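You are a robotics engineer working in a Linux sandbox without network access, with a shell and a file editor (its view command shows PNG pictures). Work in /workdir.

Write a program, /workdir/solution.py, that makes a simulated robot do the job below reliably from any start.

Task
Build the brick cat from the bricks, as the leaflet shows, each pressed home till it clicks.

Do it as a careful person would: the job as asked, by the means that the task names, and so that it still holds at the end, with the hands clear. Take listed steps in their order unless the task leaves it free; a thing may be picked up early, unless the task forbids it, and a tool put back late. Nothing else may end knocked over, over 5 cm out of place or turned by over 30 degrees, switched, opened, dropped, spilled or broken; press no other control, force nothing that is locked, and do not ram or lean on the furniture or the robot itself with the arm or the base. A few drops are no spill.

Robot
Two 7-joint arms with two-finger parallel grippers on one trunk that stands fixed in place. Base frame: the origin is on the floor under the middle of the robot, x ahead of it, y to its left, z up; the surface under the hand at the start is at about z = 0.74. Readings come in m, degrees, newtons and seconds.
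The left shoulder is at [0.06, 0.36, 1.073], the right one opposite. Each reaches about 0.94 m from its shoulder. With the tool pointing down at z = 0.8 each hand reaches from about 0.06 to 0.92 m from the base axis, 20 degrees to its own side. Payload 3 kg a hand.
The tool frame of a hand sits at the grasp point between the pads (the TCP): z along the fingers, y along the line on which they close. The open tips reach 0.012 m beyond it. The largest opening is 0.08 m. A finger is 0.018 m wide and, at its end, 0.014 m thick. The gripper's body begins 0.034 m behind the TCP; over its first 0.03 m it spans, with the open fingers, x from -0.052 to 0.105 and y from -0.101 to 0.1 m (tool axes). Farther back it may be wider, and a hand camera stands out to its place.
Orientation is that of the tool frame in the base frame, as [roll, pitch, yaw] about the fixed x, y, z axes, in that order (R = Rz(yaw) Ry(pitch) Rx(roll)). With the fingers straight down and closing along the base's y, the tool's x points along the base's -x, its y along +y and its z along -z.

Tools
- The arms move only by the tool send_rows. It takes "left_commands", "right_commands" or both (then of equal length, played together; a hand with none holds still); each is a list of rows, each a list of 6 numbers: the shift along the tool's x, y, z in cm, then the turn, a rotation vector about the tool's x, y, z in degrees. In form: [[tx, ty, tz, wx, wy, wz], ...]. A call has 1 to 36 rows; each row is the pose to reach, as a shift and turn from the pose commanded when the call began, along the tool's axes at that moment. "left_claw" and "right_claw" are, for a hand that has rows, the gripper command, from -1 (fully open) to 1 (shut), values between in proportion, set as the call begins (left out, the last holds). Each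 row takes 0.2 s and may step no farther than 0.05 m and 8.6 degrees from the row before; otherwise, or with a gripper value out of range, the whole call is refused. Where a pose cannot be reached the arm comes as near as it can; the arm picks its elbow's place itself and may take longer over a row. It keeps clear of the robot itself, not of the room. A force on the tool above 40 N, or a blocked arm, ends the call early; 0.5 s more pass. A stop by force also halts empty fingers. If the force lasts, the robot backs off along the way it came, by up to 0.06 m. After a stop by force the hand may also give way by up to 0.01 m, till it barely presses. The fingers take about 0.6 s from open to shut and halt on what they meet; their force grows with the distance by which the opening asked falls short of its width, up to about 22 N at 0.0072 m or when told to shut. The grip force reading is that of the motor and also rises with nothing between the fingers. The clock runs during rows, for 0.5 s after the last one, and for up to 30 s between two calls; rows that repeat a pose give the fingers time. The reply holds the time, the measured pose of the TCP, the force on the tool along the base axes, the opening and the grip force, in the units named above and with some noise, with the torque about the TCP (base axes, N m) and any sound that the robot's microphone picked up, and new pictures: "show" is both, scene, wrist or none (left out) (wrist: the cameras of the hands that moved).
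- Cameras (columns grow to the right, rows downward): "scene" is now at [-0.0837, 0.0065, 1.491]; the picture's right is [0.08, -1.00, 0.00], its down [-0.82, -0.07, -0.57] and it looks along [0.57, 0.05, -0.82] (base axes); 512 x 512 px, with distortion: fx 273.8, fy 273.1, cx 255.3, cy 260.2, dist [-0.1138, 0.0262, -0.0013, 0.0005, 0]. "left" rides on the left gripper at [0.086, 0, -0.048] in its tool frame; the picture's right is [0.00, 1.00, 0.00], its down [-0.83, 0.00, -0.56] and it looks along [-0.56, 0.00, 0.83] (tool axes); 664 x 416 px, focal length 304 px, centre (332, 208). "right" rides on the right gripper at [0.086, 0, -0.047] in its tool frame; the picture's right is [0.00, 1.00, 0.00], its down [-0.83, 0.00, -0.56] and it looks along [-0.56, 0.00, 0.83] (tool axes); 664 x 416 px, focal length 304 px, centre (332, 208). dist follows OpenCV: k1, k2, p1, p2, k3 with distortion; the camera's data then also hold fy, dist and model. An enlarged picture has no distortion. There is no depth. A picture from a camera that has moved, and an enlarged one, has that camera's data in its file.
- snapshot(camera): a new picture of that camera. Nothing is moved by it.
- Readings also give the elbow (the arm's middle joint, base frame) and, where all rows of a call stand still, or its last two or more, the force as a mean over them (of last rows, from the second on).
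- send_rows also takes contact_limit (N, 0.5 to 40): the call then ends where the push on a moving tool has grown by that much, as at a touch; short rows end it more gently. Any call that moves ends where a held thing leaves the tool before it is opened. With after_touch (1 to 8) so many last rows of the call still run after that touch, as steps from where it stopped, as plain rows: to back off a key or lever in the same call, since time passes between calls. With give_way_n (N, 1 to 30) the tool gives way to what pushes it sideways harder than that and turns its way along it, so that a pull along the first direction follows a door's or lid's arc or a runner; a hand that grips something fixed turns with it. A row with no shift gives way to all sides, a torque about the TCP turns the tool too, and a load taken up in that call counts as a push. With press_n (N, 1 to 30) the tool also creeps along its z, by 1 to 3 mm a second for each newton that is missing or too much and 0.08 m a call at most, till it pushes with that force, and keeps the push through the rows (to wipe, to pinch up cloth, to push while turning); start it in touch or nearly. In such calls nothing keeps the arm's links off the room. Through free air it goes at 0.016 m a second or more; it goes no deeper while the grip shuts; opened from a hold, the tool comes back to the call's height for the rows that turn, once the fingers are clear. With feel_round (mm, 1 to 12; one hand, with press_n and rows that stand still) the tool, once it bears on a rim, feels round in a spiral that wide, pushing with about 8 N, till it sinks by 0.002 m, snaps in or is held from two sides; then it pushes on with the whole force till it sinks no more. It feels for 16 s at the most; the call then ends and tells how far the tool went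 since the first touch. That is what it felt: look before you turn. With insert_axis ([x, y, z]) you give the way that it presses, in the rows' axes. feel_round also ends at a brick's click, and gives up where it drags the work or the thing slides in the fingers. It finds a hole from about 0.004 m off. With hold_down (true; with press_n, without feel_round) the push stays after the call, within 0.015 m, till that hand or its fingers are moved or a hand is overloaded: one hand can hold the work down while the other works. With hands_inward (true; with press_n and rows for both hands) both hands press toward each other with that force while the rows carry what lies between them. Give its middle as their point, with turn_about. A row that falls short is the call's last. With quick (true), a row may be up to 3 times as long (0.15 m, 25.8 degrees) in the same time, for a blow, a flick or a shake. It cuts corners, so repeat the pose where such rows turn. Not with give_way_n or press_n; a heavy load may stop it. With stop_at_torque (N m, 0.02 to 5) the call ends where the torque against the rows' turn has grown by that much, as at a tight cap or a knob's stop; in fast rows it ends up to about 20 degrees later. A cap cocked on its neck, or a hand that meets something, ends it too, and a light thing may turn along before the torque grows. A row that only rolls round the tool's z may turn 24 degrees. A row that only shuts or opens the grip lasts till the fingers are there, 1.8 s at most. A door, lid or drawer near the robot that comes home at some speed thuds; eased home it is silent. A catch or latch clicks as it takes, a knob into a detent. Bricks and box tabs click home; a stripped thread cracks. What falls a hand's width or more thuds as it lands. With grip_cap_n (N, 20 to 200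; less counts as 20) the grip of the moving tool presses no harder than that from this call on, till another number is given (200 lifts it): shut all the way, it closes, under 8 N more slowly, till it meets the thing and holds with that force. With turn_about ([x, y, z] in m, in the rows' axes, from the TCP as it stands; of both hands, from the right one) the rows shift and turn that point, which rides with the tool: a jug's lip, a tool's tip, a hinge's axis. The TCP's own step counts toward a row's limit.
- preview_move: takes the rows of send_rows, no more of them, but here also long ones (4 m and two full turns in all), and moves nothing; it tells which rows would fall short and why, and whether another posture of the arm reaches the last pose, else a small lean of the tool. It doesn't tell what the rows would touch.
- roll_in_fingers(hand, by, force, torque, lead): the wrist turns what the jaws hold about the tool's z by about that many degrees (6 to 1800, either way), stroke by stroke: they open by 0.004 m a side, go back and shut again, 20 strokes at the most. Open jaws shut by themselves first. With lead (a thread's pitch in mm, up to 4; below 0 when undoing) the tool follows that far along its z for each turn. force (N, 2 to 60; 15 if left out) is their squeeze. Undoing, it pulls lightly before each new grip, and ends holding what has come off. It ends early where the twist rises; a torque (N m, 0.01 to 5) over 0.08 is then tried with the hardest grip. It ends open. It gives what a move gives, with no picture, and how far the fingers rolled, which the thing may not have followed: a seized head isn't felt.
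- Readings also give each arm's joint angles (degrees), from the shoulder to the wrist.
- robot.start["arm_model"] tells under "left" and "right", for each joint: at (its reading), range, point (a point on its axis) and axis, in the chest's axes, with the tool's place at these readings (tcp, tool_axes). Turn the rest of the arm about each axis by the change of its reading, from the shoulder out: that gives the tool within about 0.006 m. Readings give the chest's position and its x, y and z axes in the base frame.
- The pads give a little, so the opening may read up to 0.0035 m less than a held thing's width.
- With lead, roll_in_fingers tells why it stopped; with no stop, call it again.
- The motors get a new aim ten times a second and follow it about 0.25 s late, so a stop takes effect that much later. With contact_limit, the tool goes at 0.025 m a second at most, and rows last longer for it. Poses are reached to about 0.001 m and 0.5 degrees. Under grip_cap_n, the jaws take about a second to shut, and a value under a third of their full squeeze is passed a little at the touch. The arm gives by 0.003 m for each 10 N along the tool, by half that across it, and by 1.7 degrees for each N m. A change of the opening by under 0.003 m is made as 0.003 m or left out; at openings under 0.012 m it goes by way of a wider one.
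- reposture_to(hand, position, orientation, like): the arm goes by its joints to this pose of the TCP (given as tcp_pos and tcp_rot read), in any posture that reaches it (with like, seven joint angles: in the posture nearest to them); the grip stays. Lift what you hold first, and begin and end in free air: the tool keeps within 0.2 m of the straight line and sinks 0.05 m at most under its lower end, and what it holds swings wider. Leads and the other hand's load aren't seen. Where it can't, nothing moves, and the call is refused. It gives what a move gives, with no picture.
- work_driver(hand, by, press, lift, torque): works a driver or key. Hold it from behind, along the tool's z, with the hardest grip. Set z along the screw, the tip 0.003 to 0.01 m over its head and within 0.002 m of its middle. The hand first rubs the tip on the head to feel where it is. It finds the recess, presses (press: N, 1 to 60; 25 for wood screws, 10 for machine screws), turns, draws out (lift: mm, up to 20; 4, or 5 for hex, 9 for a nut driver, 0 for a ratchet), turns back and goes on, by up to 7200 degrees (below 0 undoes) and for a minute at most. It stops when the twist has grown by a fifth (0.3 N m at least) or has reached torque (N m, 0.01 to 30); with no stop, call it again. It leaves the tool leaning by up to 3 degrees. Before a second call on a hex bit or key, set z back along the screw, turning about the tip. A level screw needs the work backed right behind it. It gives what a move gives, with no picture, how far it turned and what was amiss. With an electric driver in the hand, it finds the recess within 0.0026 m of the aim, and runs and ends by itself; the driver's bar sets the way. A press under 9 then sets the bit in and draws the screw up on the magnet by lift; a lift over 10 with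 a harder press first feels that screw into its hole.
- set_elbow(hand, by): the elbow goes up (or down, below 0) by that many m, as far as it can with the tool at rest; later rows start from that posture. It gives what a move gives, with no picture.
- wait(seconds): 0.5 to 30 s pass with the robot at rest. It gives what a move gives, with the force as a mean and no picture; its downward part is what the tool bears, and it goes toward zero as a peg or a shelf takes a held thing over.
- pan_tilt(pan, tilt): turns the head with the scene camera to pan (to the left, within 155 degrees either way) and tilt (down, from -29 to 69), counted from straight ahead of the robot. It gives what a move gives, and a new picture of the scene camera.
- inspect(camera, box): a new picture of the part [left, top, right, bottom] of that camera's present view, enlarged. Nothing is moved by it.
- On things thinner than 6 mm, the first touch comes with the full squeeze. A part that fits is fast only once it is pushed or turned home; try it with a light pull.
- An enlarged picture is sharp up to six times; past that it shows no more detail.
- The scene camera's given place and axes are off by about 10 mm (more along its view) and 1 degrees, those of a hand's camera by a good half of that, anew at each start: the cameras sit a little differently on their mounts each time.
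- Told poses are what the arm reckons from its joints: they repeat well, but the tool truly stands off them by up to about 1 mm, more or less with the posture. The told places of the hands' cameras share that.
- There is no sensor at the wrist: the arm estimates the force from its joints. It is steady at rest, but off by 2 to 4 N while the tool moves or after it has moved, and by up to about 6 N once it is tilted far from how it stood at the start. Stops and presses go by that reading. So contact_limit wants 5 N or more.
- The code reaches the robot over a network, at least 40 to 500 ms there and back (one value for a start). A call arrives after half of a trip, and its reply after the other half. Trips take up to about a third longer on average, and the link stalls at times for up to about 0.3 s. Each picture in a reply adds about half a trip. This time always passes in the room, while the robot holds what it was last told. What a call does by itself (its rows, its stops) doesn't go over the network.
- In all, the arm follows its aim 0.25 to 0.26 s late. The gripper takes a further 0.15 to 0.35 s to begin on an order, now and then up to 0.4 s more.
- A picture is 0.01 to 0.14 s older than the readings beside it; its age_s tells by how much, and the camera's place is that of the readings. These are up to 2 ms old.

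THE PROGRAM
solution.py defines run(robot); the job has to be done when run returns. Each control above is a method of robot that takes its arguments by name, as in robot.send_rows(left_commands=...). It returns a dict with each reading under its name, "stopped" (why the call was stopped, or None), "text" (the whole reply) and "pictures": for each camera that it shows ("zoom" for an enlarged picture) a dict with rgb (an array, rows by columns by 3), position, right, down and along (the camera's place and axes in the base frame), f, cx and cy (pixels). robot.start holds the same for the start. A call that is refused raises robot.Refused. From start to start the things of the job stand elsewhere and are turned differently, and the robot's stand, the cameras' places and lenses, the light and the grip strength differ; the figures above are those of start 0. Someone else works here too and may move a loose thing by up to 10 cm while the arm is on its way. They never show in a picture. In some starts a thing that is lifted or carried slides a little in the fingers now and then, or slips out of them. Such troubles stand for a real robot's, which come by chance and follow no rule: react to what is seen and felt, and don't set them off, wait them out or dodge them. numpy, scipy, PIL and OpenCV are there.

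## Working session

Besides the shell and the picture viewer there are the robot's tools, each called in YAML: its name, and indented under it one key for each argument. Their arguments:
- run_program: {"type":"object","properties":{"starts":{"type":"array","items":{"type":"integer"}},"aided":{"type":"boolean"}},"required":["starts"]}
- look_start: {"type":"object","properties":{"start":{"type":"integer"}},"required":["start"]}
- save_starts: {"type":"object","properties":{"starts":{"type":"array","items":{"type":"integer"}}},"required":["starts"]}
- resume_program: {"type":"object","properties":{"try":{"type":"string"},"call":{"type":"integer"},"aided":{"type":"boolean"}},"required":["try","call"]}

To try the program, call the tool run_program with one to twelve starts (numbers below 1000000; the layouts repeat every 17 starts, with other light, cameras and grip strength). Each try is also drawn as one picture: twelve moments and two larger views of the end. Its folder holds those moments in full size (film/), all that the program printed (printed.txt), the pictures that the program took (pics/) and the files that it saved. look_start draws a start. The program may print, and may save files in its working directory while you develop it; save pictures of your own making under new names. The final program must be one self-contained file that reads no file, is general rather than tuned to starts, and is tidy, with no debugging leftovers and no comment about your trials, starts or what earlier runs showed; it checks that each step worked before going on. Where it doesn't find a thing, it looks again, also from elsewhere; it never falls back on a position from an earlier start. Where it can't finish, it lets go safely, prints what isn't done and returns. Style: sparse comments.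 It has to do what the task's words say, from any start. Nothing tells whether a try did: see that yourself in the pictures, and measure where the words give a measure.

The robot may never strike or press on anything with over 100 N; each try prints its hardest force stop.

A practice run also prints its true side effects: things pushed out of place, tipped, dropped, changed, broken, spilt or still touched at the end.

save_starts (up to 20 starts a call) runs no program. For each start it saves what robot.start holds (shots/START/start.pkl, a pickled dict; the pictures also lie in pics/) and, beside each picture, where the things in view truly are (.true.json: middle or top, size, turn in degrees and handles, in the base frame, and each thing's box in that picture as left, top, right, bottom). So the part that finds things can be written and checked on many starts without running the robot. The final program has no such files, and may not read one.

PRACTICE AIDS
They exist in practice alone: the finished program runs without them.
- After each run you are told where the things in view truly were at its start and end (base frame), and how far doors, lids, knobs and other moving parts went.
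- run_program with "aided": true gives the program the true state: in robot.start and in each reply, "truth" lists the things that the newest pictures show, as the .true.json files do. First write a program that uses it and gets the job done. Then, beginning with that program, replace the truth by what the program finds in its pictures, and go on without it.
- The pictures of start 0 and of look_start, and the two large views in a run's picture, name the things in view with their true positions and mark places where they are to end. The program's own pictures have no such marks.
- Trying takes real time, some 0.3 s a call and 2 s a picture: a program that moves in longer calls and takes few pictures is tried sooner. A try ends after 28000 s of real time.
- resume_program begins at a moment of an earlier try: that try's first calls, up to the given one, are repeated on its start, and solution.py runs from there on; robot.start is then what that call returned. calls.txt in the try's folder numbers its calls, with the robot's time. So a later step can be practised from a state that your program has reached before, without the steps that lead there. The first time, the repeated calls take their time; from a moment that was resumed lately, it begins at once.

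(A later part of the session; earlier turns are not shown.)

View /tmp/a.png

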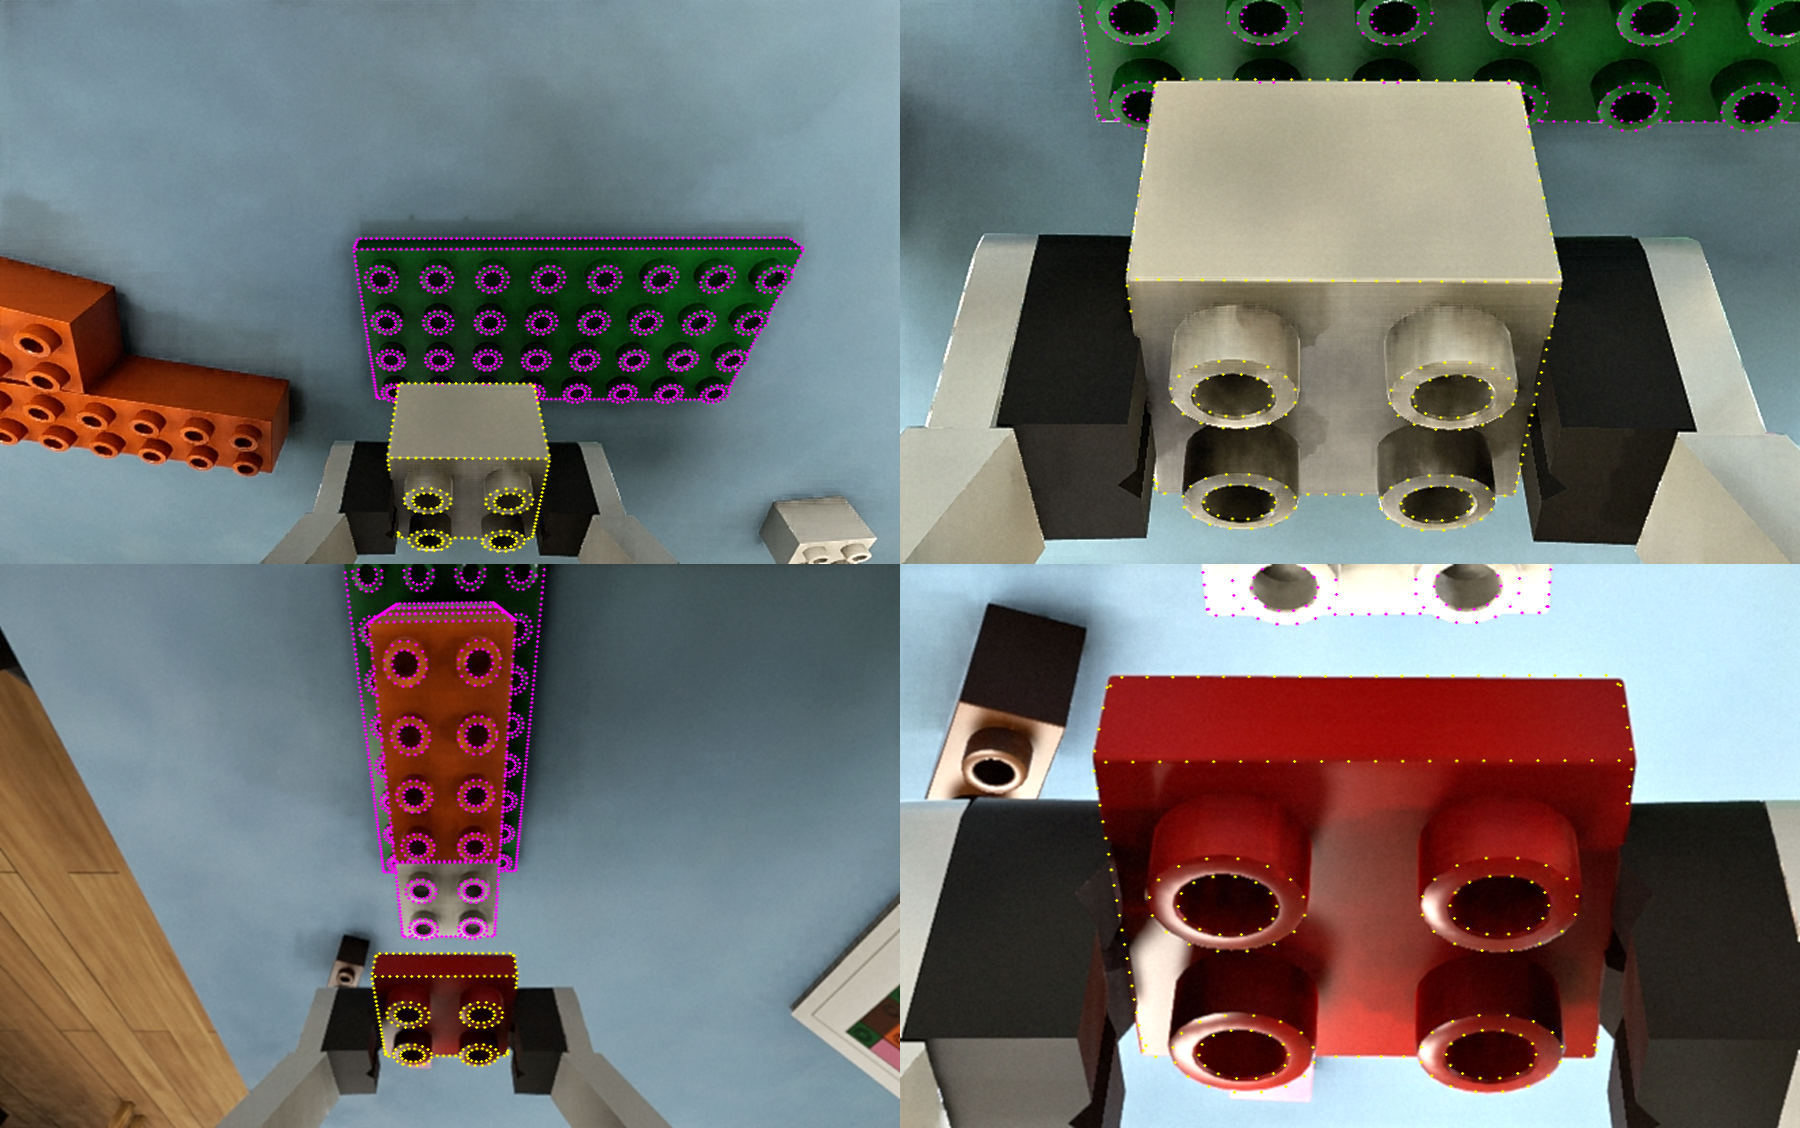

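```bash
cd /workdir; ls; wc -l src/*.py exp/*.py; cat mk.sh lg.sh
```

```text
colstat.py
dev.py
ed.py
exp
fake.py
leaflets.json
lg.sh
lib.py
mk.sh
mosaic.py
pics
ps.py
runs
sheet.py
shots
solution.py
src
start0
t1.py
t10.py
t2.py
t3.py
t4.py
t5.py
t6.py
t7.py
t8.py
t9.py
tab.py
tp.py
   77 src/a_head.py
  168 src/b_parts.py
  163 src/c_view.py
  269 src/d_find.py
  127 src/e_arm.py
  102 src/f_plan.py
  154 src/g_table.py
  382 src/h_build.py
   60 exp/aided.py
   53 exp/base.py
   29 exp/collect.py
   15 exp/e1.py
    6 exp/full.py
   12 exp/jitter.py
   23 exp/probe.py
   10 exp/survey.py
   52 exp/tail.py
   26 exp/watch.py
 1728 total
cd /workdir; cat src/*.py exp/tail.py exp/watch.py exp/${1:-full}.py ${2:+exp/$2.py} > solution.py
# lg.sh RUN [from to] : filtered log
awk -v a=${2:-0} -v b=${3:-99999} '{n=substr($1,2)+0; if(n>=a&&n<=b) print}' /workdir/runs/$1/log.txt | grep -v "refine\|STATE\|find_leaf\|take_stock\|push 0s 3N\|push 1s 3N\|push 2s 3N\|push [3-9]s 3N\|send_rows \['heard: click'\]" | sed 's/  */ /g; s/\[ /[/g' | cut -c1-${W:-170}
```

```bash
cd /workdir; cat src/a_head.py src/b_parts.py src/c_view.py
```

```text
"""Builds the brick cat of the leaflet with two arms and their hand cameras."""
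import functools
import itertools
from dataclasses import dataclass

import cv2
import numpy as np
from scipy.optimize import least_squares
from scipy.spatial import ConvexHull
from scipy.spatial.transform import Rotation

MM = 1e-3
UP = np.array([0.0, 0.0, 1.0])
SIDE = {"left": 1, "right": -1}


# ---------------------------------------------------------------- frames

def rotation(vector):
    """Rotation matrix of a rotation vector in degrees."""
    return cv2.Rodrigues(np.radians(np.asarray(vector, float)))[0]


def turn_of(matrix):
    return Rotation.from_matrix(matrix[:3, :3]).as_rotvec(degrees=True)


def frame(place=(0, 0, 0), axes=np.eye(3)):
    out = np.eye(4)
    out[:3, :3], out[:3, 3] = axes, place
    return out


def flat(x, y, z, yaw=0.0):
    return frame((x, y, z), rotation((0, 0, yaw)))


def nudge(step):
    """Frame of a shift in mm and a turn in degrees."""
    return frame(np.asarray(step[:3]) * MM, rotation(step[3:]))


def inverse(pose):
    return frame(-pose[:3, :3].T @ pose[:3, 3], pose[:3, :3].T)


def apply(pose, points):
    return np.asarray(points) @ pose[:3, :3].T + pose[:3, 3]


def shifted(pose, by):
    return frame(pose[:3, 3] + by, pose[:3, :3])


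def raised(pose, height):
    return shifted(pose, height * UP)


def backed(tool, distance):
    return tool @ frame((0, 0, -distance))


def yaw_of(pose):
    return float(np.degrees(np.arctan2(pose[1, 0], pose[0, 0])))


def wrap(angle, period=360.0):
    return (angle + period / 2) % period - period / 2


def norm(vector):
    return float(np.linalg.norm(vector))


def tool_axes(heading, lean=0.0):
    """Fingers down, the camera looking toward the heading; a lean swings the tips that way."""
    return rotation((0, 0, heading)) @ rotation((0, -lean, 0)) @ np.diag([-1.0, 1.0, -1.0])


# ---------------------------------------------------------------- parts and leaflet

PITCH, BRICK, PLATE = 16 * MM, 19.2 * MM, 6.4 * MM
PLAY = 0.25 * MM
STUD_HEIGHT, STUD_RADIUS, STUD_BORE = 4.2 * MM, 4.6 * MM, 2.9 * MM
SLOPE_LIP = 7 * MM


class Solid:
    """A convex body, given by its corners."""

    def __init__(self, corners):
        self.corners = np.array(corners, float)
        planes = ConvexHull(self.corners).equations
        self.planes = planes[np.unique(planes.round(5) + 0.0, axis=0, return_index=True)[1]]

    def distance(self, points):
        """At most the distance of each point from the body; below zero inside it."""
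        return (points @ self.planes[:, :3].T + self.planes[:, 3]).max(axis=-1)

    def hides(self, points, eye, margin=-0.2 * MM):
        height = points @ self.planes[:, :3].T + self.planes[:, 3] - margin
        rate = (eye - points) @ self.planes[:, :3].T
        crossing = -height / np.where(np.abs(rate) < 1e-12, 1e-12, rate)
        enter = np.where(rate < -1e-12, crossing, 0).max(axis=1)
        leave = np.where(rate >= -1e-12, crossing, 1).min(axis=1)
        return enter < leave

    def edges(self):
        on = np.abs(self.corners @ self.planes[:, :3].T + self.planes[:, 3]) < 1e-6
        return [(self.corners[i], self.corners[j])
                for i, j in itertools.combinations(range(len(on)), 2) if (on[i] & on[j]).sum() >= 2]


def box(xs, ys, zs):
    return Solid(list(itertools.product(xs, ys, zs)))


def along_edges(edges, spacing):
    """Points on straight edges, with the edges' directions."""
    points, ways = [], []
    for a, b in edges:
        count = max(2, round(norm(b - a) / spacing))
        points.append(a + np.outer((np.arange(count) + 0.5) / count, b - a))
        ways.append(np.tile((b - a) / norm(b - a), (count, 1)))
    return np.vstack(points), np.vstack(ways)


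class Shape:
    """A kind of part. Its frame lies in the middle of its underside, x along its length."""

    def __init__(self, name, colour, length, width, height, studs=True, sloped=False):
        self.name, self.colour, self.height, self.sloped = name, colour, height, sloped
        self.size = np.array([length * PITCH - 2 * PLAY, width * PITCH - 2 * PLAY, height])
        self.period = 360 if sloped else 90 if length == width else 180
        x, y = self.size[:2] / 2
        top = [(-x, height), (0, height), (x, SLOPE_LIP)] if sloped else [(-x, height), (x, height)]
        self.solid = Solid([(a, b, c) for a, c in top + [(-x, 0), (x, 0)] for b in (-y, y)])
        cells = itertools.product(np.arange(1 if sloped else length) - (length - 1) / 2,
                                  np.arange(width) - (width - 1) / 2)
        self.studs = PITCH * np.array(list(cells) if studs else []).reshape(-1, 2)
        self.top = height + STUD_HEIGHT * studs
        self.hull = Solid(np.vstack([self.solid.corners] + [
            box(a + STUD_RADIUS * np.array([-1, 1]), b + STUD_RADIUS * np.array([-1, 1]), [height, self.top]).corners
            for a, b in self.studs]))
        self.points, self.ways = self._outline()
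        self.skin = np.vstack([self.solid.corners, self.points[::2]])
        self.inner = np.array(list(itertools.product(*(np.arange(-a + 4 * MM, a, 7.8 * MM) for a in (x, y)), [3 * MM])))

    def _outline(self):
        points, ways = map(lambda a: [a], along_edges(self.solid.edges(), 1.6 * MM))
        for radius, count in ((STUD_RADIUS, 16), (STUD_BORE, 14)):
            angle = (np.arange(count) + 0.5) * 2 * np.pi / count
            out = np.c_[np.cos(angle), np.sin(angle), np.zeros(count)]
            for stud in self.studs:
                points.append(np.r_[stud, self.top] + radius * out)
                ways.append(np.cross(UP, out))
        return np.vstack(points), np.vstack(ways)

    def hides(self, points, eye):
        hidden = self.solid.hides(points, eye)
        if len(self.studs):
            ray = eye - points
            rise = np.where(np.abs(ray[:, 2]) < 1e-9, 1e-9, ray[:, 2])
            ends = (np.array([[self.height], [self.top - 0.1 * MM]]) - points[:, 2]) / rise
            first, last = np.clip(np.sort(ends, axis=0), 0, 1)[:, :, None]
            offset = self.studs - points[:, None, :2]
            level = ray[:, None, :2]
            nearest = np.clip((offset * level).sum(2) / ((level ** 2).sum(2) + 1e-12), first, last)
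            miss = np.linalg.norm(offset - nearest[:, :, None] * level, axis=2)
            hidden |= ((miss < STUD_RADIUS + 0.3 * MM) & (last > first)).any(axis=1)
        return hidden


BASE = Shape("green base plate", "green", 8, 4, PLATE)
WHITE_2X2 = Shape("white 2x2 brick", "white", 2, 2, BRICK)
WHITE_1X2 = Shape("white 1x2 brick", "white", 2, 1, BRICK)
ORANGE_2X6 = Shape("orange 2x6 brick", "orange", 6, 2, BRICK)
ORANGE_2X4 = Shape("orange 2x4 brick", "orange", 4, 2, BRICK)
ORANGE_2X3 = Shape("orange 2x3 brick", "orange", 3, 2, BRICK)
RED_PLATE = Shape("red 2x2 plate", "red", 2, 2, PLATE)
BROWN_1X2 = Shape("brown 1x2 brick", "brown", 2, 1, BRICK)
BROWN_SLOPE = Shape("brown sloped brick", "brown", 2, 1, BRICK, sloped=True)
PINK_TILE = Shape("pink tile", "pink", 2, 1, PLATE, studs=False)

LOOSE_SHAPES = [WHITE_2X2, WHITE_1X2, ORANGE_2X6, ORANGE_2X4, ORANGE_2X3, RED_PLATE, BROWN_1X2, BROWN_SLOPE, PINK_TILE]

# The leaflet's steps: studs toward the nose and sideways from the plate's middle, height in plates, turn.
CAT = [(shape, flat(ahead * PITCH, aside * PITCH, level * PLATE, turn)) for shape, ahead, aside, level, turn in (
    (WHITE_2X2, 2, 0, 1, 0), (WHITE_2X2, -2, 0, 1, 0),
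    (ORANGE_2X6, 0, 0, 4, 0),
    (ORANGE_2X4, -1, 0, 7, 0), (WHITE_2X2, 2, 0, 7, 0),
    (RED_PLATE, 2, 0, 10, 0),
    (BROWN_1X2, -2.5, 0, 10, 90),
    (ORANGE_2X3, 2.5, 0, 11, 0), (WHITE_1X2, -2.5, 0, 13, 90),
    (ORANGE_2X4, 2, 0, 14, 90),
    (PINK_TILE, 3.5, 0, 14, 90),
    (BROWN_SLOPE, 2, 1.5, 17, 0), (BROWN_SLOPE, 2, -1.5, 17, 0))]

LEAFLET_WIDTH, LEAFLET_DEPTH, LEAFLET_HEIGHT = 0.42, 0.193, 0.265


class Leaflet:
    """The folded card. Its printed face leans back from y = 0 and shows a grid of pictures."""

    def __init__(self):
        half, ridge = LEAFLET_WIDTH / 2, np.array([0, LEAFLET_DEPTH / 2, LEAFLET_HEIGHT])
        self.hull = Solid([(x, y, z) for x in (-half, half) for _, y, z in (0 * ridge, ridge, (0, LEAFLET_DEPTH, 0))])
        self.hides = self.hull.hides

        def at(across, up):
            return np.array([across * half, 0, 0]) + up * ridge
        lines = [(at(a, 0), at(a, 1)) for a in (-1, 1)] + [(at(-1, u), at(1, u)) for u in (0, 1)]
        lines += [(at(a, 0.03), at(a, 0.89)) for a in (-0.48, 0, 0.48)]
        lines += [(at(-0.96, u), at(0.96, u)) for u in (0.03, 0.325, 0.61, 0.895)]
        self.points, self.ways = along_edges(lines, 6 * MM)
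        self.skin = np.array([at(a, u) for a in np.linspace(-1, 1, 61) for u in np.linspace(0, 1, 41)])
        self.skin[:, 1] -= 5 * MM


LEAFLET = Leaflet()

TIP = 12 * MM


HAND = [Solid([(x * side, y, z) for side in (-1, 1) for y in (-0.102, 0.102) for x, z in ((0.025, -0.034), (0.033, -0.1))]),
        box((-0.052, 0), (-0.02, 0.02), (-0.1, -0.036)),
        box((0, 0.105), (-0.024, 0.024), (-0.1, -0.034)),
        box((-0.07, 0.07), (-0.102, 0.102), (-0.3, -0.1))]


@functools.cache
def _finger_solids(opening, grow):
    solids = []
    for side in (-1, 1):
        def level(z, half, inner, outer):
            return [(x * (half + grow) * MM, side * (opening / 2 + y) * MM, z * MM)
                    for x in (-1, 1) for y in (inner, outer + grow)]
        solids.append(Solid(level(TIP / MM + grow, 9, 0, 14) + level(-7, 9, 0, 17)))
        solids.append(Solid(level(-6, 9.5, 4, 18) + level(-34, 11, 6, 30)))
    return solids


def finger_solids(opening, grow=0.0):
    """Pads and shanks of both fingers in the tool frame, grown on all but their gripping side."""
    return _finger_solids(round(opening / MM), grow / MM)


# ---------------------------------------------------------------- pictures and model fitting

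def told_camera(picture):
    axes = np.c_[picture["right"], picture["down"], picture["along"]]
    return frame(picture["position"], Rotation.from_matrix(axes).as_matrix())


class View:
    """One picture of a hand's camera, with the pose of that hand and the fingers that stand in view."""

    def __init__(self, picture, tool, mount, opening):
        self.tool, self.camera = tool, tool @ mount
        self.fingers = [(solid, tool) for solid in finger_solids(opening, 1.5 * MM)]
        self.focal, self.centre = picture["f"], np.array([picture["cx"], picture["cy"]]) - 0.5
        self.rgb = np.asarray(picture["rgb"], np.float32)
        self.size = np.array(self.rgb.shape[1::-1])
        self.smooth = cv2.GaussianBlur(self.rgb, (0, 0), 0.7)
        self._edge_maps = {}

    def colours(self):
        return colour_masks(self)

    def pixels(self, local):
        """Pixels of points given in the camera's own frame."""
        return local[..., :2] / np.maximum(local[..., 2:], 5 * MM) * self.focal + self.centre

    def project(self, points):
        return self.pixels(apply(inverse(self.camera), points))

    def inside(self, pixels, border=3):
        return ((pixels >= border) & (pixels < self.size - border)).all(axis=-1)

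    def hidden(self, points, blockers):
        hidden = np.zeros(len(points), bool)
        for shape, at in itertools.chain(blockers, self.fingers):
            back = inverse(at)
            hidden[~hidden] = shape.hides(apply(back, points[~hidden]), apply(back, self.camera[:3, 3]))
        return hidden

    def on_level(self, pixels, z):
        rays = np.c_[(np.atleast_2d(pixels) - self.centre) / self.focal, np.ones(len(np.atleast_2d(pixels)))]
        rays = rays @ self.camera[:3, :3].T
        return self.camera[:3, 3] + rays * (z - self.camera[2, 3]) / np.minimum(rays[:, 2:], -1e-3)

    def normals(self, local, ways):
        run = self.pixels(local + 0.1 * MM * ways) - self.pixels(local)
        run /= np.linalg.norm(run, axis=-1, keepdims=True) + 1e-12
        return np.stack([-run[..., 1], run[..., 0]], axis=-1)

    def edge_map(self, spread):
        """Edge strength, levelled against the local contrast, with twice the edge's angle as its phase."""
        spread = round(2 ** (round(2 * np.log2(max(spread, 0.5))) / 2), 2)
        if spread not in self._edge_maps:
            image = cv2.GaussianBlur(self.smooth, (0, 0), max(0.3, 0.3 * spread))
            gx, gy = (cv2.Scharr(image, cv2.CV_32F, *order) / 32 for order in ((1, 0), (0, 1)))
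            power = (gx * gx + gy * gy).sum(axis=2)
            level = 0.5 * power + cv2.GaussianBlur(power, (0, 0), 2 + spread) + 2.5 * np.median(power) + 0.5
            parts = np.dstack([(gx * gx - gy * gy).sum(axis=2) / level, 2 * (gx * gy).sum(axis=2) / level])
            parts = cv2.GaussianBlur(parts, (0, 0), 0.6 * spread)
            parts[[0, -1]] = parts[:, [0, -1]] = 0
            self._edge_maps[spread] = parts[..., 0] + 1j * parts[..., 1]
        return self._edge_maps[spread]

    def support(self, local, normals, spread):
        """How well the picture's edges bear out each model point, from about -1 to 1."""
        at = np.clip(np.rint(self.pixels(local)), 0, self.size - 1).astype(int)
        phase = (normals[..., 0] - 1j * normals[..., 1]) ** 2
        return (self.edge_map(spread)[at[..., 1], at[..., 0]] * phase).real

    def find_edges(self, pixels, normals, reach):
        """The offset along each normal to the likeliest edge, and how distinct that edge is."""
        steps = np.arange(-np.ceil(2.5 * reach) - 2, np.ceil(2.5 * reach) + 2.1, 0.5, dtype=np.float32)
        profile = 0
        for aside in (-1.2, 0, 1.2):
            at = (pixels + aside * normals[:, ::-1] * (1, -1))[:, None] + steps[:, None] * normals[:, None]
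            profile = profile + cv2.remap(self.smooth, at.astype(np.float32), None, cv2.INTER_LINEAR,
                                          borderMode=cv2.BORDER_REPLICATE) / 3
        slope = np.linalg.norm(profile[:, 2:] - profile[:, :-2], axis=2)
        mid, before, after, steps = slope[:, 1:-1], slope[:, :-2], slope[:, 2:], steps[2:-2]
        strength = mid / (mid + 0.5 * mid.max(axis=1, keepdims=True) + 4)
        merit = strength * np.exp(-0.5 * (steps / reach) ** 2) * ((mid >= before) & (mid > after))
        best = (np.arange(len(mid)), merit.argmax(axis=1))
        bend = np.minimum(before[best] - 2 * mid[best] + after[best], -1e-6)
        offset = steps[best[1]] + 0.5 * np.clip(0.5 * (before[best] - after[best]) / bend, -0.5, 0.5)
        return offset, (merit[best] > 0) * mid[best] ** 2 / (mid[best] ** 2 + 36)


class Sighting:
    """The edges of a body that one picture should show. Bodies are lists of (shape, pose)."""

    def __init__(self, view, body, pose, blockers=()):
        self.view = view
        points = np.vstack([apply(at, shape.points) for shape, at in body])
        ways = np.vstack([shape.ways @ at[:3, :3].T for shape, at in body])
        world, eye = apply(pose, points), view.camera[:3, 3]
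        seen = view.inside(view.project(world))
        seen[seen] = ~view.hidden(world[seen], [(shape, pose @ at) for shape, at in body] + list(blockers))
        self.points, self.ways = points[seen], ways[seen]
        self.scale = view.focal * MM / max(norm(world[seen].mean(axis=0) - eye), 0.02) if seen.any() else 1.0

    def scores(self, poses, spread, most=None):
        """Mean edge support for each of many poses of the body in the base frame; spread in mm."""
        if not len(self.points):
            return np.zeros(len(poses))
        pick = np.linspace(0, len(self.points) - 1, min(most or len(self.points), len(self.points))).astype(int)
        points, ways = self.points[pick].astype(np.float32), self.ways[pick].astype(np.float32)
        poses = (inverse(self.view.camera) @ np.asarray(poses)).astype(np.float32)
        out = []
        for chunk in np.array_split(poses, len(poses) // 500 + 1):
            axes = chunk[:, :3, :3].transpose(0, 2, 1)
            local = points @ axes + chunk[:, None, :3, 3]
            normals = self.view.normals(local, ways @ axes)
            out.append(self.view.support(local, normals, spread * self.scale).mean(axis=1))
        return np.concatenate(out)

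    def score(self, pose):
        return float(self.scores([pose], 0.25)[0])


def fit(sightings, placer, sigmas, reaches=(0.9, 0.6, 0.4, 0.3, 0.2, 0.2)):
    """Moves models onto the pictures' edges.

    placer(x) gives each sighting's body in its camera's frame, sigmas how far each x may stray
    from zero, and reaches how far (mm) each round searches. Returns x and its standard errors.
    """
    sigmas = np.asarray(sigmas, float)
    x, normal = np.zeros(len(sigmas)), np.diag(sigmas ** -2.0)
    for reach in reaches:
        poses = placer(x)
        varied = [placer(x + 0.01 * unit) for unit in np.eye(len(x))]
        normal, pull = np.diag(sigmas ** -2.0), -x / sigmas ** 2
        for i, sight in enumerate(sightings):
            if len(sight.points) < 5:
                continue
            view, local = sight.view, apply(poses[i], sight.points)
            pixels, normals = view.pixels(local), view.normals(local, sight.ways @ poses[i][:3, :3].T)
            within = max(reach * sight.scale, 0.8)
            offset, weight = view.find_edges(pixels, normals, within)
            weight = weight * view.inside(pixels) / (1 + (offset / within) ** 2) ** 2
            weight /= 1.0 + (0.3 * sight.scale) ** 2
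            rates = np.stack([((view.pixels(apply(other[i], sight.points)) - pixels) * normals).sum(axis=1)
                              for other in varied], axis=1) / 0.01
            normal += rates.T @ (rates * weight[:, None])
            pull += rates.T @ (offset * weight)
        x += np.linalg.solve(normal, pull)
    return x, np.sqrt(np.diag(np.linalg.inv(normal)))


def spread_of(*ranges):
    """All combinations of the values from -limit to limit, for each (limit, step)."""
    axes = [np.arange(-round(limit / step), round(limit / step) + 1.0) * step for limit, step in ranges]
    return np.stack(np.meshgrid(*axes, indexing="ij"), axis=-1).reshape(-1, len(axes))


def slid(pose, moves):
    """The pose slid by each row of (x mm, y mm, z mm, yaw) along the base axes."""
    out = np.tile(pose, (len(moves), 1, 1))
    out[:, :3, :3] = Rotation.from_euler("z", moves[:, 3:], degrees=True).as_matrix() @ pose[:3, :3]
    out[:, :3, 3] += moves[:, :3] * MM
    return out
```

```bash
cd /workdir; cat src/d_find.py
```

```text
# ---------------------------------------------------------------- finding things

WORK_AREA = ((0.45, 1.02), (-0.5, 0.55))
NOSE_HEADING = -90


@dataclass(eq=False)
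class Piece:
    shape: Shape
    pose: np.ndarray
    score: float = 0.0
    weight: float = 0.0

    @property
    def place(self):
        return self.pose[:3, 3]

    def matches(self, other):
        turn = wrap(yaw_of(self.pose) - yaw_of(other.pose), self.shape.period)
        return self.shape is other.shape and norm(self.place - other.place) < 4 * MM and abs(turn) < 8

    def overlaps(self, other, by=2 * MM):
        return any(a.shape.hull.distance(apply(inverse(a.pose) @ b.pose, b.shape.inner)).min() < -by
                   for a, b in ((self, other), (other, self)))


def colour_masks(view):
    red, green, blue = cv2.GaussianBlur(view.rgb, (0, 0), 1.2).transpose(2, 0, 1)
    total = red + green + blue + 18
    warmth, tint = (red - blue) / total, (green - (red + blue) / 2) / total
    masks = {"green": tint > 0.11,
             "red": (warmth > 0.17) & (-tint > 0.32 * warmth),
             "orange": (warmth > 0.15) & (-tint <= 0.32 * warmth) & (tint < 0.08),
             "pink": (tint < -0.012) & (warmth <= 0.22) & (-tint > 0.45 * warmth) & (warmth > -0.03) & (total > 150)}
    masks["white"] = ~np.any(list(masks.values()), axis=0) & (warmth > -0.045)
    masks["brown"] = masks["orange"] | (masks["white"] & (total < 120))
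    return masks


def silhouette(view, shape, pose, grow=0):
    mask = np.zeros(view.rgb.shape[:2], np.uint8)
    outline = cv2.convexHull(np.clip(view.project(apply(pose, shape.hull.corners)), -3000, 3000).astype(np.int32))
    cv2.fillConvexPoly(mask, outline, 1)
    if grow:
        cv2.polylines(mask, [outline], True, 1, 2 * int(grow) + 1)
    return mask > 0


def has_colour(view, shape, pose):
    inside = silhouette(view, shape, pose)
    if inside.sum() < 30:
        return False
    share = view.colours[shape.colour][inside].mean()
    if shape.colour in ("white", "brown"):
        around = silhouette(view, shape, pose, 0.6 * np.sqrt(inside.sum())) & ~inside
        light = view.rgb.mean(axis=2)
        pale = np.percentile(light[inside], 70) > 0.72 * np.median(light[around])
        plain = view.colours["orange"][inside].mean() < 0.45
        return share > 0.25 and (pale and plain) == (shape.colour == "white")
    return share > 0.25


def alone(shape):
    return [(shape, np.eye(4))]


def search(view, body, pose, blockers, stages, deep=0):
    """The best match near the pose. Stages are (mm, step, degrees, step); deep is how far off the camera may be."""
    for far, step, turn, turn_step in stages:
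        moves = spread_of((far, step), (far, step), (min(deep, 3 * far), 3 * step), (turn, turn_step))
        ray = pose[:3, 3] - view.camera[:3, 3]
        moves[:, :2] += moves[:, 2:3] * ray[:2] / ray[2]
        poses = slid(pose, moves)
        pose = poses[Sighting(view, body, pose, blockers).scores(poses, 0.7 * step, 200).argmax()]
    return pose


def settle(view, body, pose, blockers=(), stages=((3, 1, 6, 2),)):
    """Finds a body that stands on the table near the pose. Returns its pose, score and number of edge points."""
    pose = search(view, body, pose, blockers, stages)
    sight, back = Sighting(view, body, pose, blockers), inverse(view.camera)
    x, _ = fit([sight], lambda x: [back @ slid(pose, x[None])[0]], (3, 3, 0.3, 5), (0.8, 0.5, 0.3, 0.3))
    found = slid(pose, x[None])[0]
    return shifted(found, -x[2] * MM * UP), sight.score(found), len(sight.points)


def refine(views, body, pose, blockers, sigmas):
    """Fits all six ways in which a body may be off. Returns its pose and score."""
    sights = [Sighting(view, body, pose, blockers) for view in views]
    backs = [inverse(view.camera) @ pose for view in views]
    x, _ = fit(sights, lambda x: [back @ nudge(x) for back in backs], sigmas)
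    return pose @ nudge(x), max(sight.score(pose @ nudge(x)) for sight in sights)


# A held part sits as it was taken, has slid down, or has swung round: a handicap and search stages for each.
SEATINGS = [(0.0, [((1.2, 0.4), (1.2, 0.4), (0, 1))]),
            (0.1, [((1, 0.5), (10, 0.5), (0, 1))]),
            (0.25, [((9, 1), (9, 1), (24, 3)), ((1.2, 0.4), (1.2, 0.4), (3, 1))])]


def find_held(views, piece):
    """The pose of a held part in the tool frame, and its score."""
    tool, body, across = views[0].tool, alone(piece.shape), np.abs(piece.pose[1, :3])
    found = []
    for handicap, stages in SEATINGS:
        pose = tool @ piece.pose
        for ranges in stages:
            moves = np.array([nudge((x, 0, z, 0, pitch, 0)) for x, z, pitch in spread_of(*ranges)])
            poses = tool @ moves @ inverse(tool) @ pose
            pose = poses[sum(Sighting(view, body, pose).scores(poses, 0.7 * ranges[0][1], 150) for view in views).argmax()]
        for _ in range(2):
            pose, score = refine(views, body, pose, (), np.r_[2 - 1.7 * across, 0.03 + 2 * across * (len(stages) > 1)])
        found.append((inverse(tool) @ pose, score - handicap))
        if score > 0.57:
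            break
    return max(found, key=lambda result: result[1])


def in_full_view(view, piece, blockers):
    """Whether the piece and a strip round it are to be seen."""
    half = piece.shape.size[:2] / 2 + 6 * MM
    rim = apply(piece.pose, [(i * half[0], j * half[1], z) for i in (-1, 0, 1) for j in (-1, 0, 1)
                             for z in (0, piece.shape.top)])
    return view.inside(view.project(rim)).all() and not view.hidden(rim, blockers).any()


def stud_map(view, z, region, step):
    """How much each point of a level grid looks like the top of a stud."""
    xs, ys = (np.arange(low, high, step) for low, high in region)
    grid = np.stack([*np.meshgrid(xs, ys, indexing="ij"), np.full((len(xs), len(ys)), z)], axis=-1)
    pixels, back = view.project(grid), inverse(view.camera)
    at = np.clip(pixels, 0, view.size - 1).astype(int)
    spread = 0.35 * step * view.focal / max(view.camera[2, 3] - z, 0.05) / 1.2
    busy = cv2.blur(np.abs(view.edge_map(spread)), (7, 7))
    worth = view.inside(pixels) & (busy[at[..., 1], at[..., 0]] > 0.12)
    ring = BROWN_SLOPE.points[:, 2] > BRICK + MM
    points = (BROWN_SLOPE.points[ring] - (*BROWN_SLOPE.studs[0], BROWN_SLOPE.top))
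    local = apply(back, grid[worth][:, None] + points).astype(np.float32)
    normals = view.normals(local, (BROWN_SLOPE.ways[ring] @ back[:3, :3].T).astype(np.float32))
    out = np.zeros(grid.shape[:2], np.float32)
    out[worth] = view.support(local, normals, spread).mean(axis=1)
    return out


def peaks(image, size, least, most):
    tops = np.argwhere((image >= cv2.dilate(image, np.ones((size, size)))) & (image > least))
    return tops[np.argsort(-image[tuple(tops.T)])[:most]]


def stud_guesses(view, shapes, table, region, step=1.25 * MM):
    """Poses at which a shape's pattern of studs fits the picture."""
    maps = {top: cv2.dilate(stud_map(view, table + top, region, step), np.ones((2, 2)))
            for top in {shape.top for shape in shapes}}
    corner = np.array([region[0][0], region[1][0]])
    for shape in shapes:
        studs = maps[shape.top]
        spots = np.argwhere(studs > 0.12)
        if not len(spots):
            continue
        padded = np.pad(studs, 110)
        yaws = np.arange(0, min(shape.period, 180), min(12, 0.12 / norm(shape.size[:2] / 2)))
        best, best_yaw = np.zeros_like(studs), np.zeros_like(studs)
        for yaw in yaws if len(shape.studs) > 1 else [0]:
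            offsets = shape.studs - shape.studs.mean(axis=0)
            offsets = np.rint(offsets @ rotation((0, 0, yaw))[:2, :2].T / step).astype(int)
            total = sum(padded[110 + i:110 + i + studs.shape[0], 110 + j:110 + j + studs.shape[1]] for i, j in offsets)
            best_yaw[total > best], best = yaw, np.maximum(best, total)
        colour = cv2.blur(view.colours[shape.colour].astype(np.float32), (15, 15))
        tops = peaks(best / len(shape.studs), 9, 0.15, 400)
        places = np.c_[corner + (tops - 0.5) * step, np.full(len(tops), table + shape.height)]
        at = np.clip(view.project(places), 0, view.size - 1).astype(int)
        for top, place in itertools.compress(zip(tops, places), colour[at[:, 1], at[:, 0]] > 0.03):
            turns = np.arange(0, 360, 6) if shape.sloped else best_yaw[tuple(top)] + np.array([0, -5, 5, -10, 10])
            yield shape, [flat(*place[:2], table, yaw) @ flat(*-shape.studs.mean(axis=0), 0) for yaw in turns]


def colour_patches(view, colour, z, areas):
    """Rough poses of the patches of a colour at height z whose size in square mm lies within the limits."""
    mask = cv2.morphologyEx(view.colours[colour].astype(np.uint8), cv2.MORPH_OPEN, np.ones((3, 3)))
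    mask = cv2.morphologyEx(mask, cv2.MORPH_CLOSE, np.ones((5, 5)))
    for outline in cv2.findContours(mask, cv2.RETR_EXTERNAL, cv2.CHAIN_APPROX_SIMPLE)[0]:
        middle, sides, yaw = cv2.minAreaRect((view.on_level(outline[:, 0], z)[:, :2] / MM).astype(np.float32))
        if areas[0] < sides[0] * sides[1] < areas[1]:
            yield flat(*np.array(middle) * MM, z, yaw + 90 * (sides[0] < sides[1]))


def on_same_studs(piece, shapes):
    """The other readings of a piece's studs: other parts, or the same one a row further."""
    for shape, turn in itertools.product(shapes, (0, 90, 180, 270)):
        if shape.top == piece.shape.top and len(shape.studs) and turn < shape.period:
            studs = shape.studs @ rotation((0, 0, turn))[:2, :2].T
            shifts, shared = np.unique((piece.shape.studs[:, None] - studs).reshape(-1, 2).round(5) + 0.0,
                                       axis=0, return_counts=True)
            for shift in shifts[shared >= 0.66 * min(len(studs), len(piece.shape.studs))]:
                yield shape, piece.pose @ flat(*shift, 0, turn)


def find_pieces(view, shapes, table, region, known=(), likely=()):
    """All parts of these shapes that stand upright on the table. Known things are (shape, pose)."""
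    def is_free(pose):
        inside = all(low < value < high for value, (low, high) in zip(pose[:3, 3], region))
        return inside and not view.hidden(apply(pose, [(0, 0, 5 * MM), (0, 0, 15 * MM)]), known).all()

    def tried(guesses):
        for shape, pose, stages in guesses:
            pose, score, count = settle(view, alone(shape), pose, known, stages)
            if score > 0.3 and count > 0.3 * len(shape.points) and has_colour(view, shape, pose):
                yield Piece(shape, pose, score, (score - 0.22) * count)

    rough = list(likely)
    for shape, poses in stud_guesses(view, [shape for shape in shapes if len(shape.studs)], table, region):
        if is_free(poses[0]):
            sights = [Sighting(view, alone(shape), pose, known) for pose in poses[::10]]
            scores = np.concatenate([sight.scores(poses[10 * i:10 * i + 10], 0.8) for i, sight in enumerate(sights)])
            if scores.max() > 0.15:
                rough.append(Piece(shape, poses[scores.argmax()], scores.max()))
    rough.sort(key=lambda piece: -piece.score)
    guesses = [(shape, piece.pose, ((2, 1, 6, 3),)) for shape in shapes
               for piece in [piece for piece in rough if piece.shape is shape][:12]]
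    if PINK_TILE in shapes:
        patches = [shifted(pose, -PLATE * UP) for pose in colour_patches(view, "pink", table + PLATE, (100, 3000))]
        guesses += [(PINK_TILE, pose @ flat(0, 0, 0, turn), ((8, 2, 30, 6), (2, 1, 6, 3)))
                    for pose in patches if is_free(pose) for turn in (0, 60, 120)]
    found = sift(tried(guesses))
    others = [(shape, pose, ()) for piece in found for shape, pose in on_same_studs(piece, shapes)
              if Sighting(view, alone(shape), pose, known).scores([pose], 0.4)[0] > 0.5 * piece.score]
    return sift(found + list(tried(others)))


def sift(pieces):
    """Of pieces that take up the same room, keeps the one with the most evidence."""
    kept = []
    for piece in sorted(pieces, key=lambda piece: -piece.weight):
        if not any(piece.overlaps(other) for other in kept):
            kept.append(piece)
    return kept


def find_base(view, body, table, blockers=(), deep=0, last=None):
    """The pose of the base plate with what is built on it, wherever it lies in the view; or None."""
    patches = [pose @ flat(0, 0, -PLATE) for pose in colour_patches(view, "green", table + PLATE, (1500, 16000))
               if all(low < value < high for value, (low, high) in zip(pose[:3, 3], WORK_AREA))]
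    best, most, heading = None, 0.0, NOSE_HEADING if last is None else yaw_of(last)
    for guess in [last] * (last is not None) + patches:
        pose = search(view, alone(BASE), guess, blockers, ((18, 2, 12, 3), (2, 0.7, 2, 0.7)), deep)
        for turn, cell in itertools.product((0, 90), spread_of((2, 1), (2, 1), (0, 1))):
            moved = pose @ flat(*cell * PITCH, turn + 180 * (abs(wrap(yaw_of(pose) + turn - heading)) > 90))
            sight = Sighting(view, body, moved, blockers)
            score = sight.scores([moved], 0.5)[0]
            if score > 0.33 and len(sight.points) > 300 and (weight := (score - 0.25) * len(sight.points)) > most:
                best, most = moved, weight
    return best


def find_leaflet(views, table):
    """The pose of the leaflet, which faces the robot from behind the bricks, and how well it fits."""
    pose = flat(0.94, 0, table, -90)
    for far, wide, step, turn, turn_step in ((180, 280, 10, 36, 3), (12, 12, 3, 3, 1), (3, 3, 1, 1, 0.5)):
        poses = slid(pose, spread_of((far, step), (wide, step), (0, 1), (turn, turn_step)))
        scores = 0
        for view in views:
            sight = Sighting(view, alone(LEAFLET), pose)
            sight.points, sight.ways = LEAFLET.points, LEAFLET.ways
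            sight.scale = view.focal * MM / norm(pose[:3, 3] - view.camera[:3, 3])
            scores = scores + sight.scores(poses, 0.6 * step, 130 if step > 5 else None) / len(views)
        pose = poses[scores.argmax()]
    return pose, float(scores.max())
```

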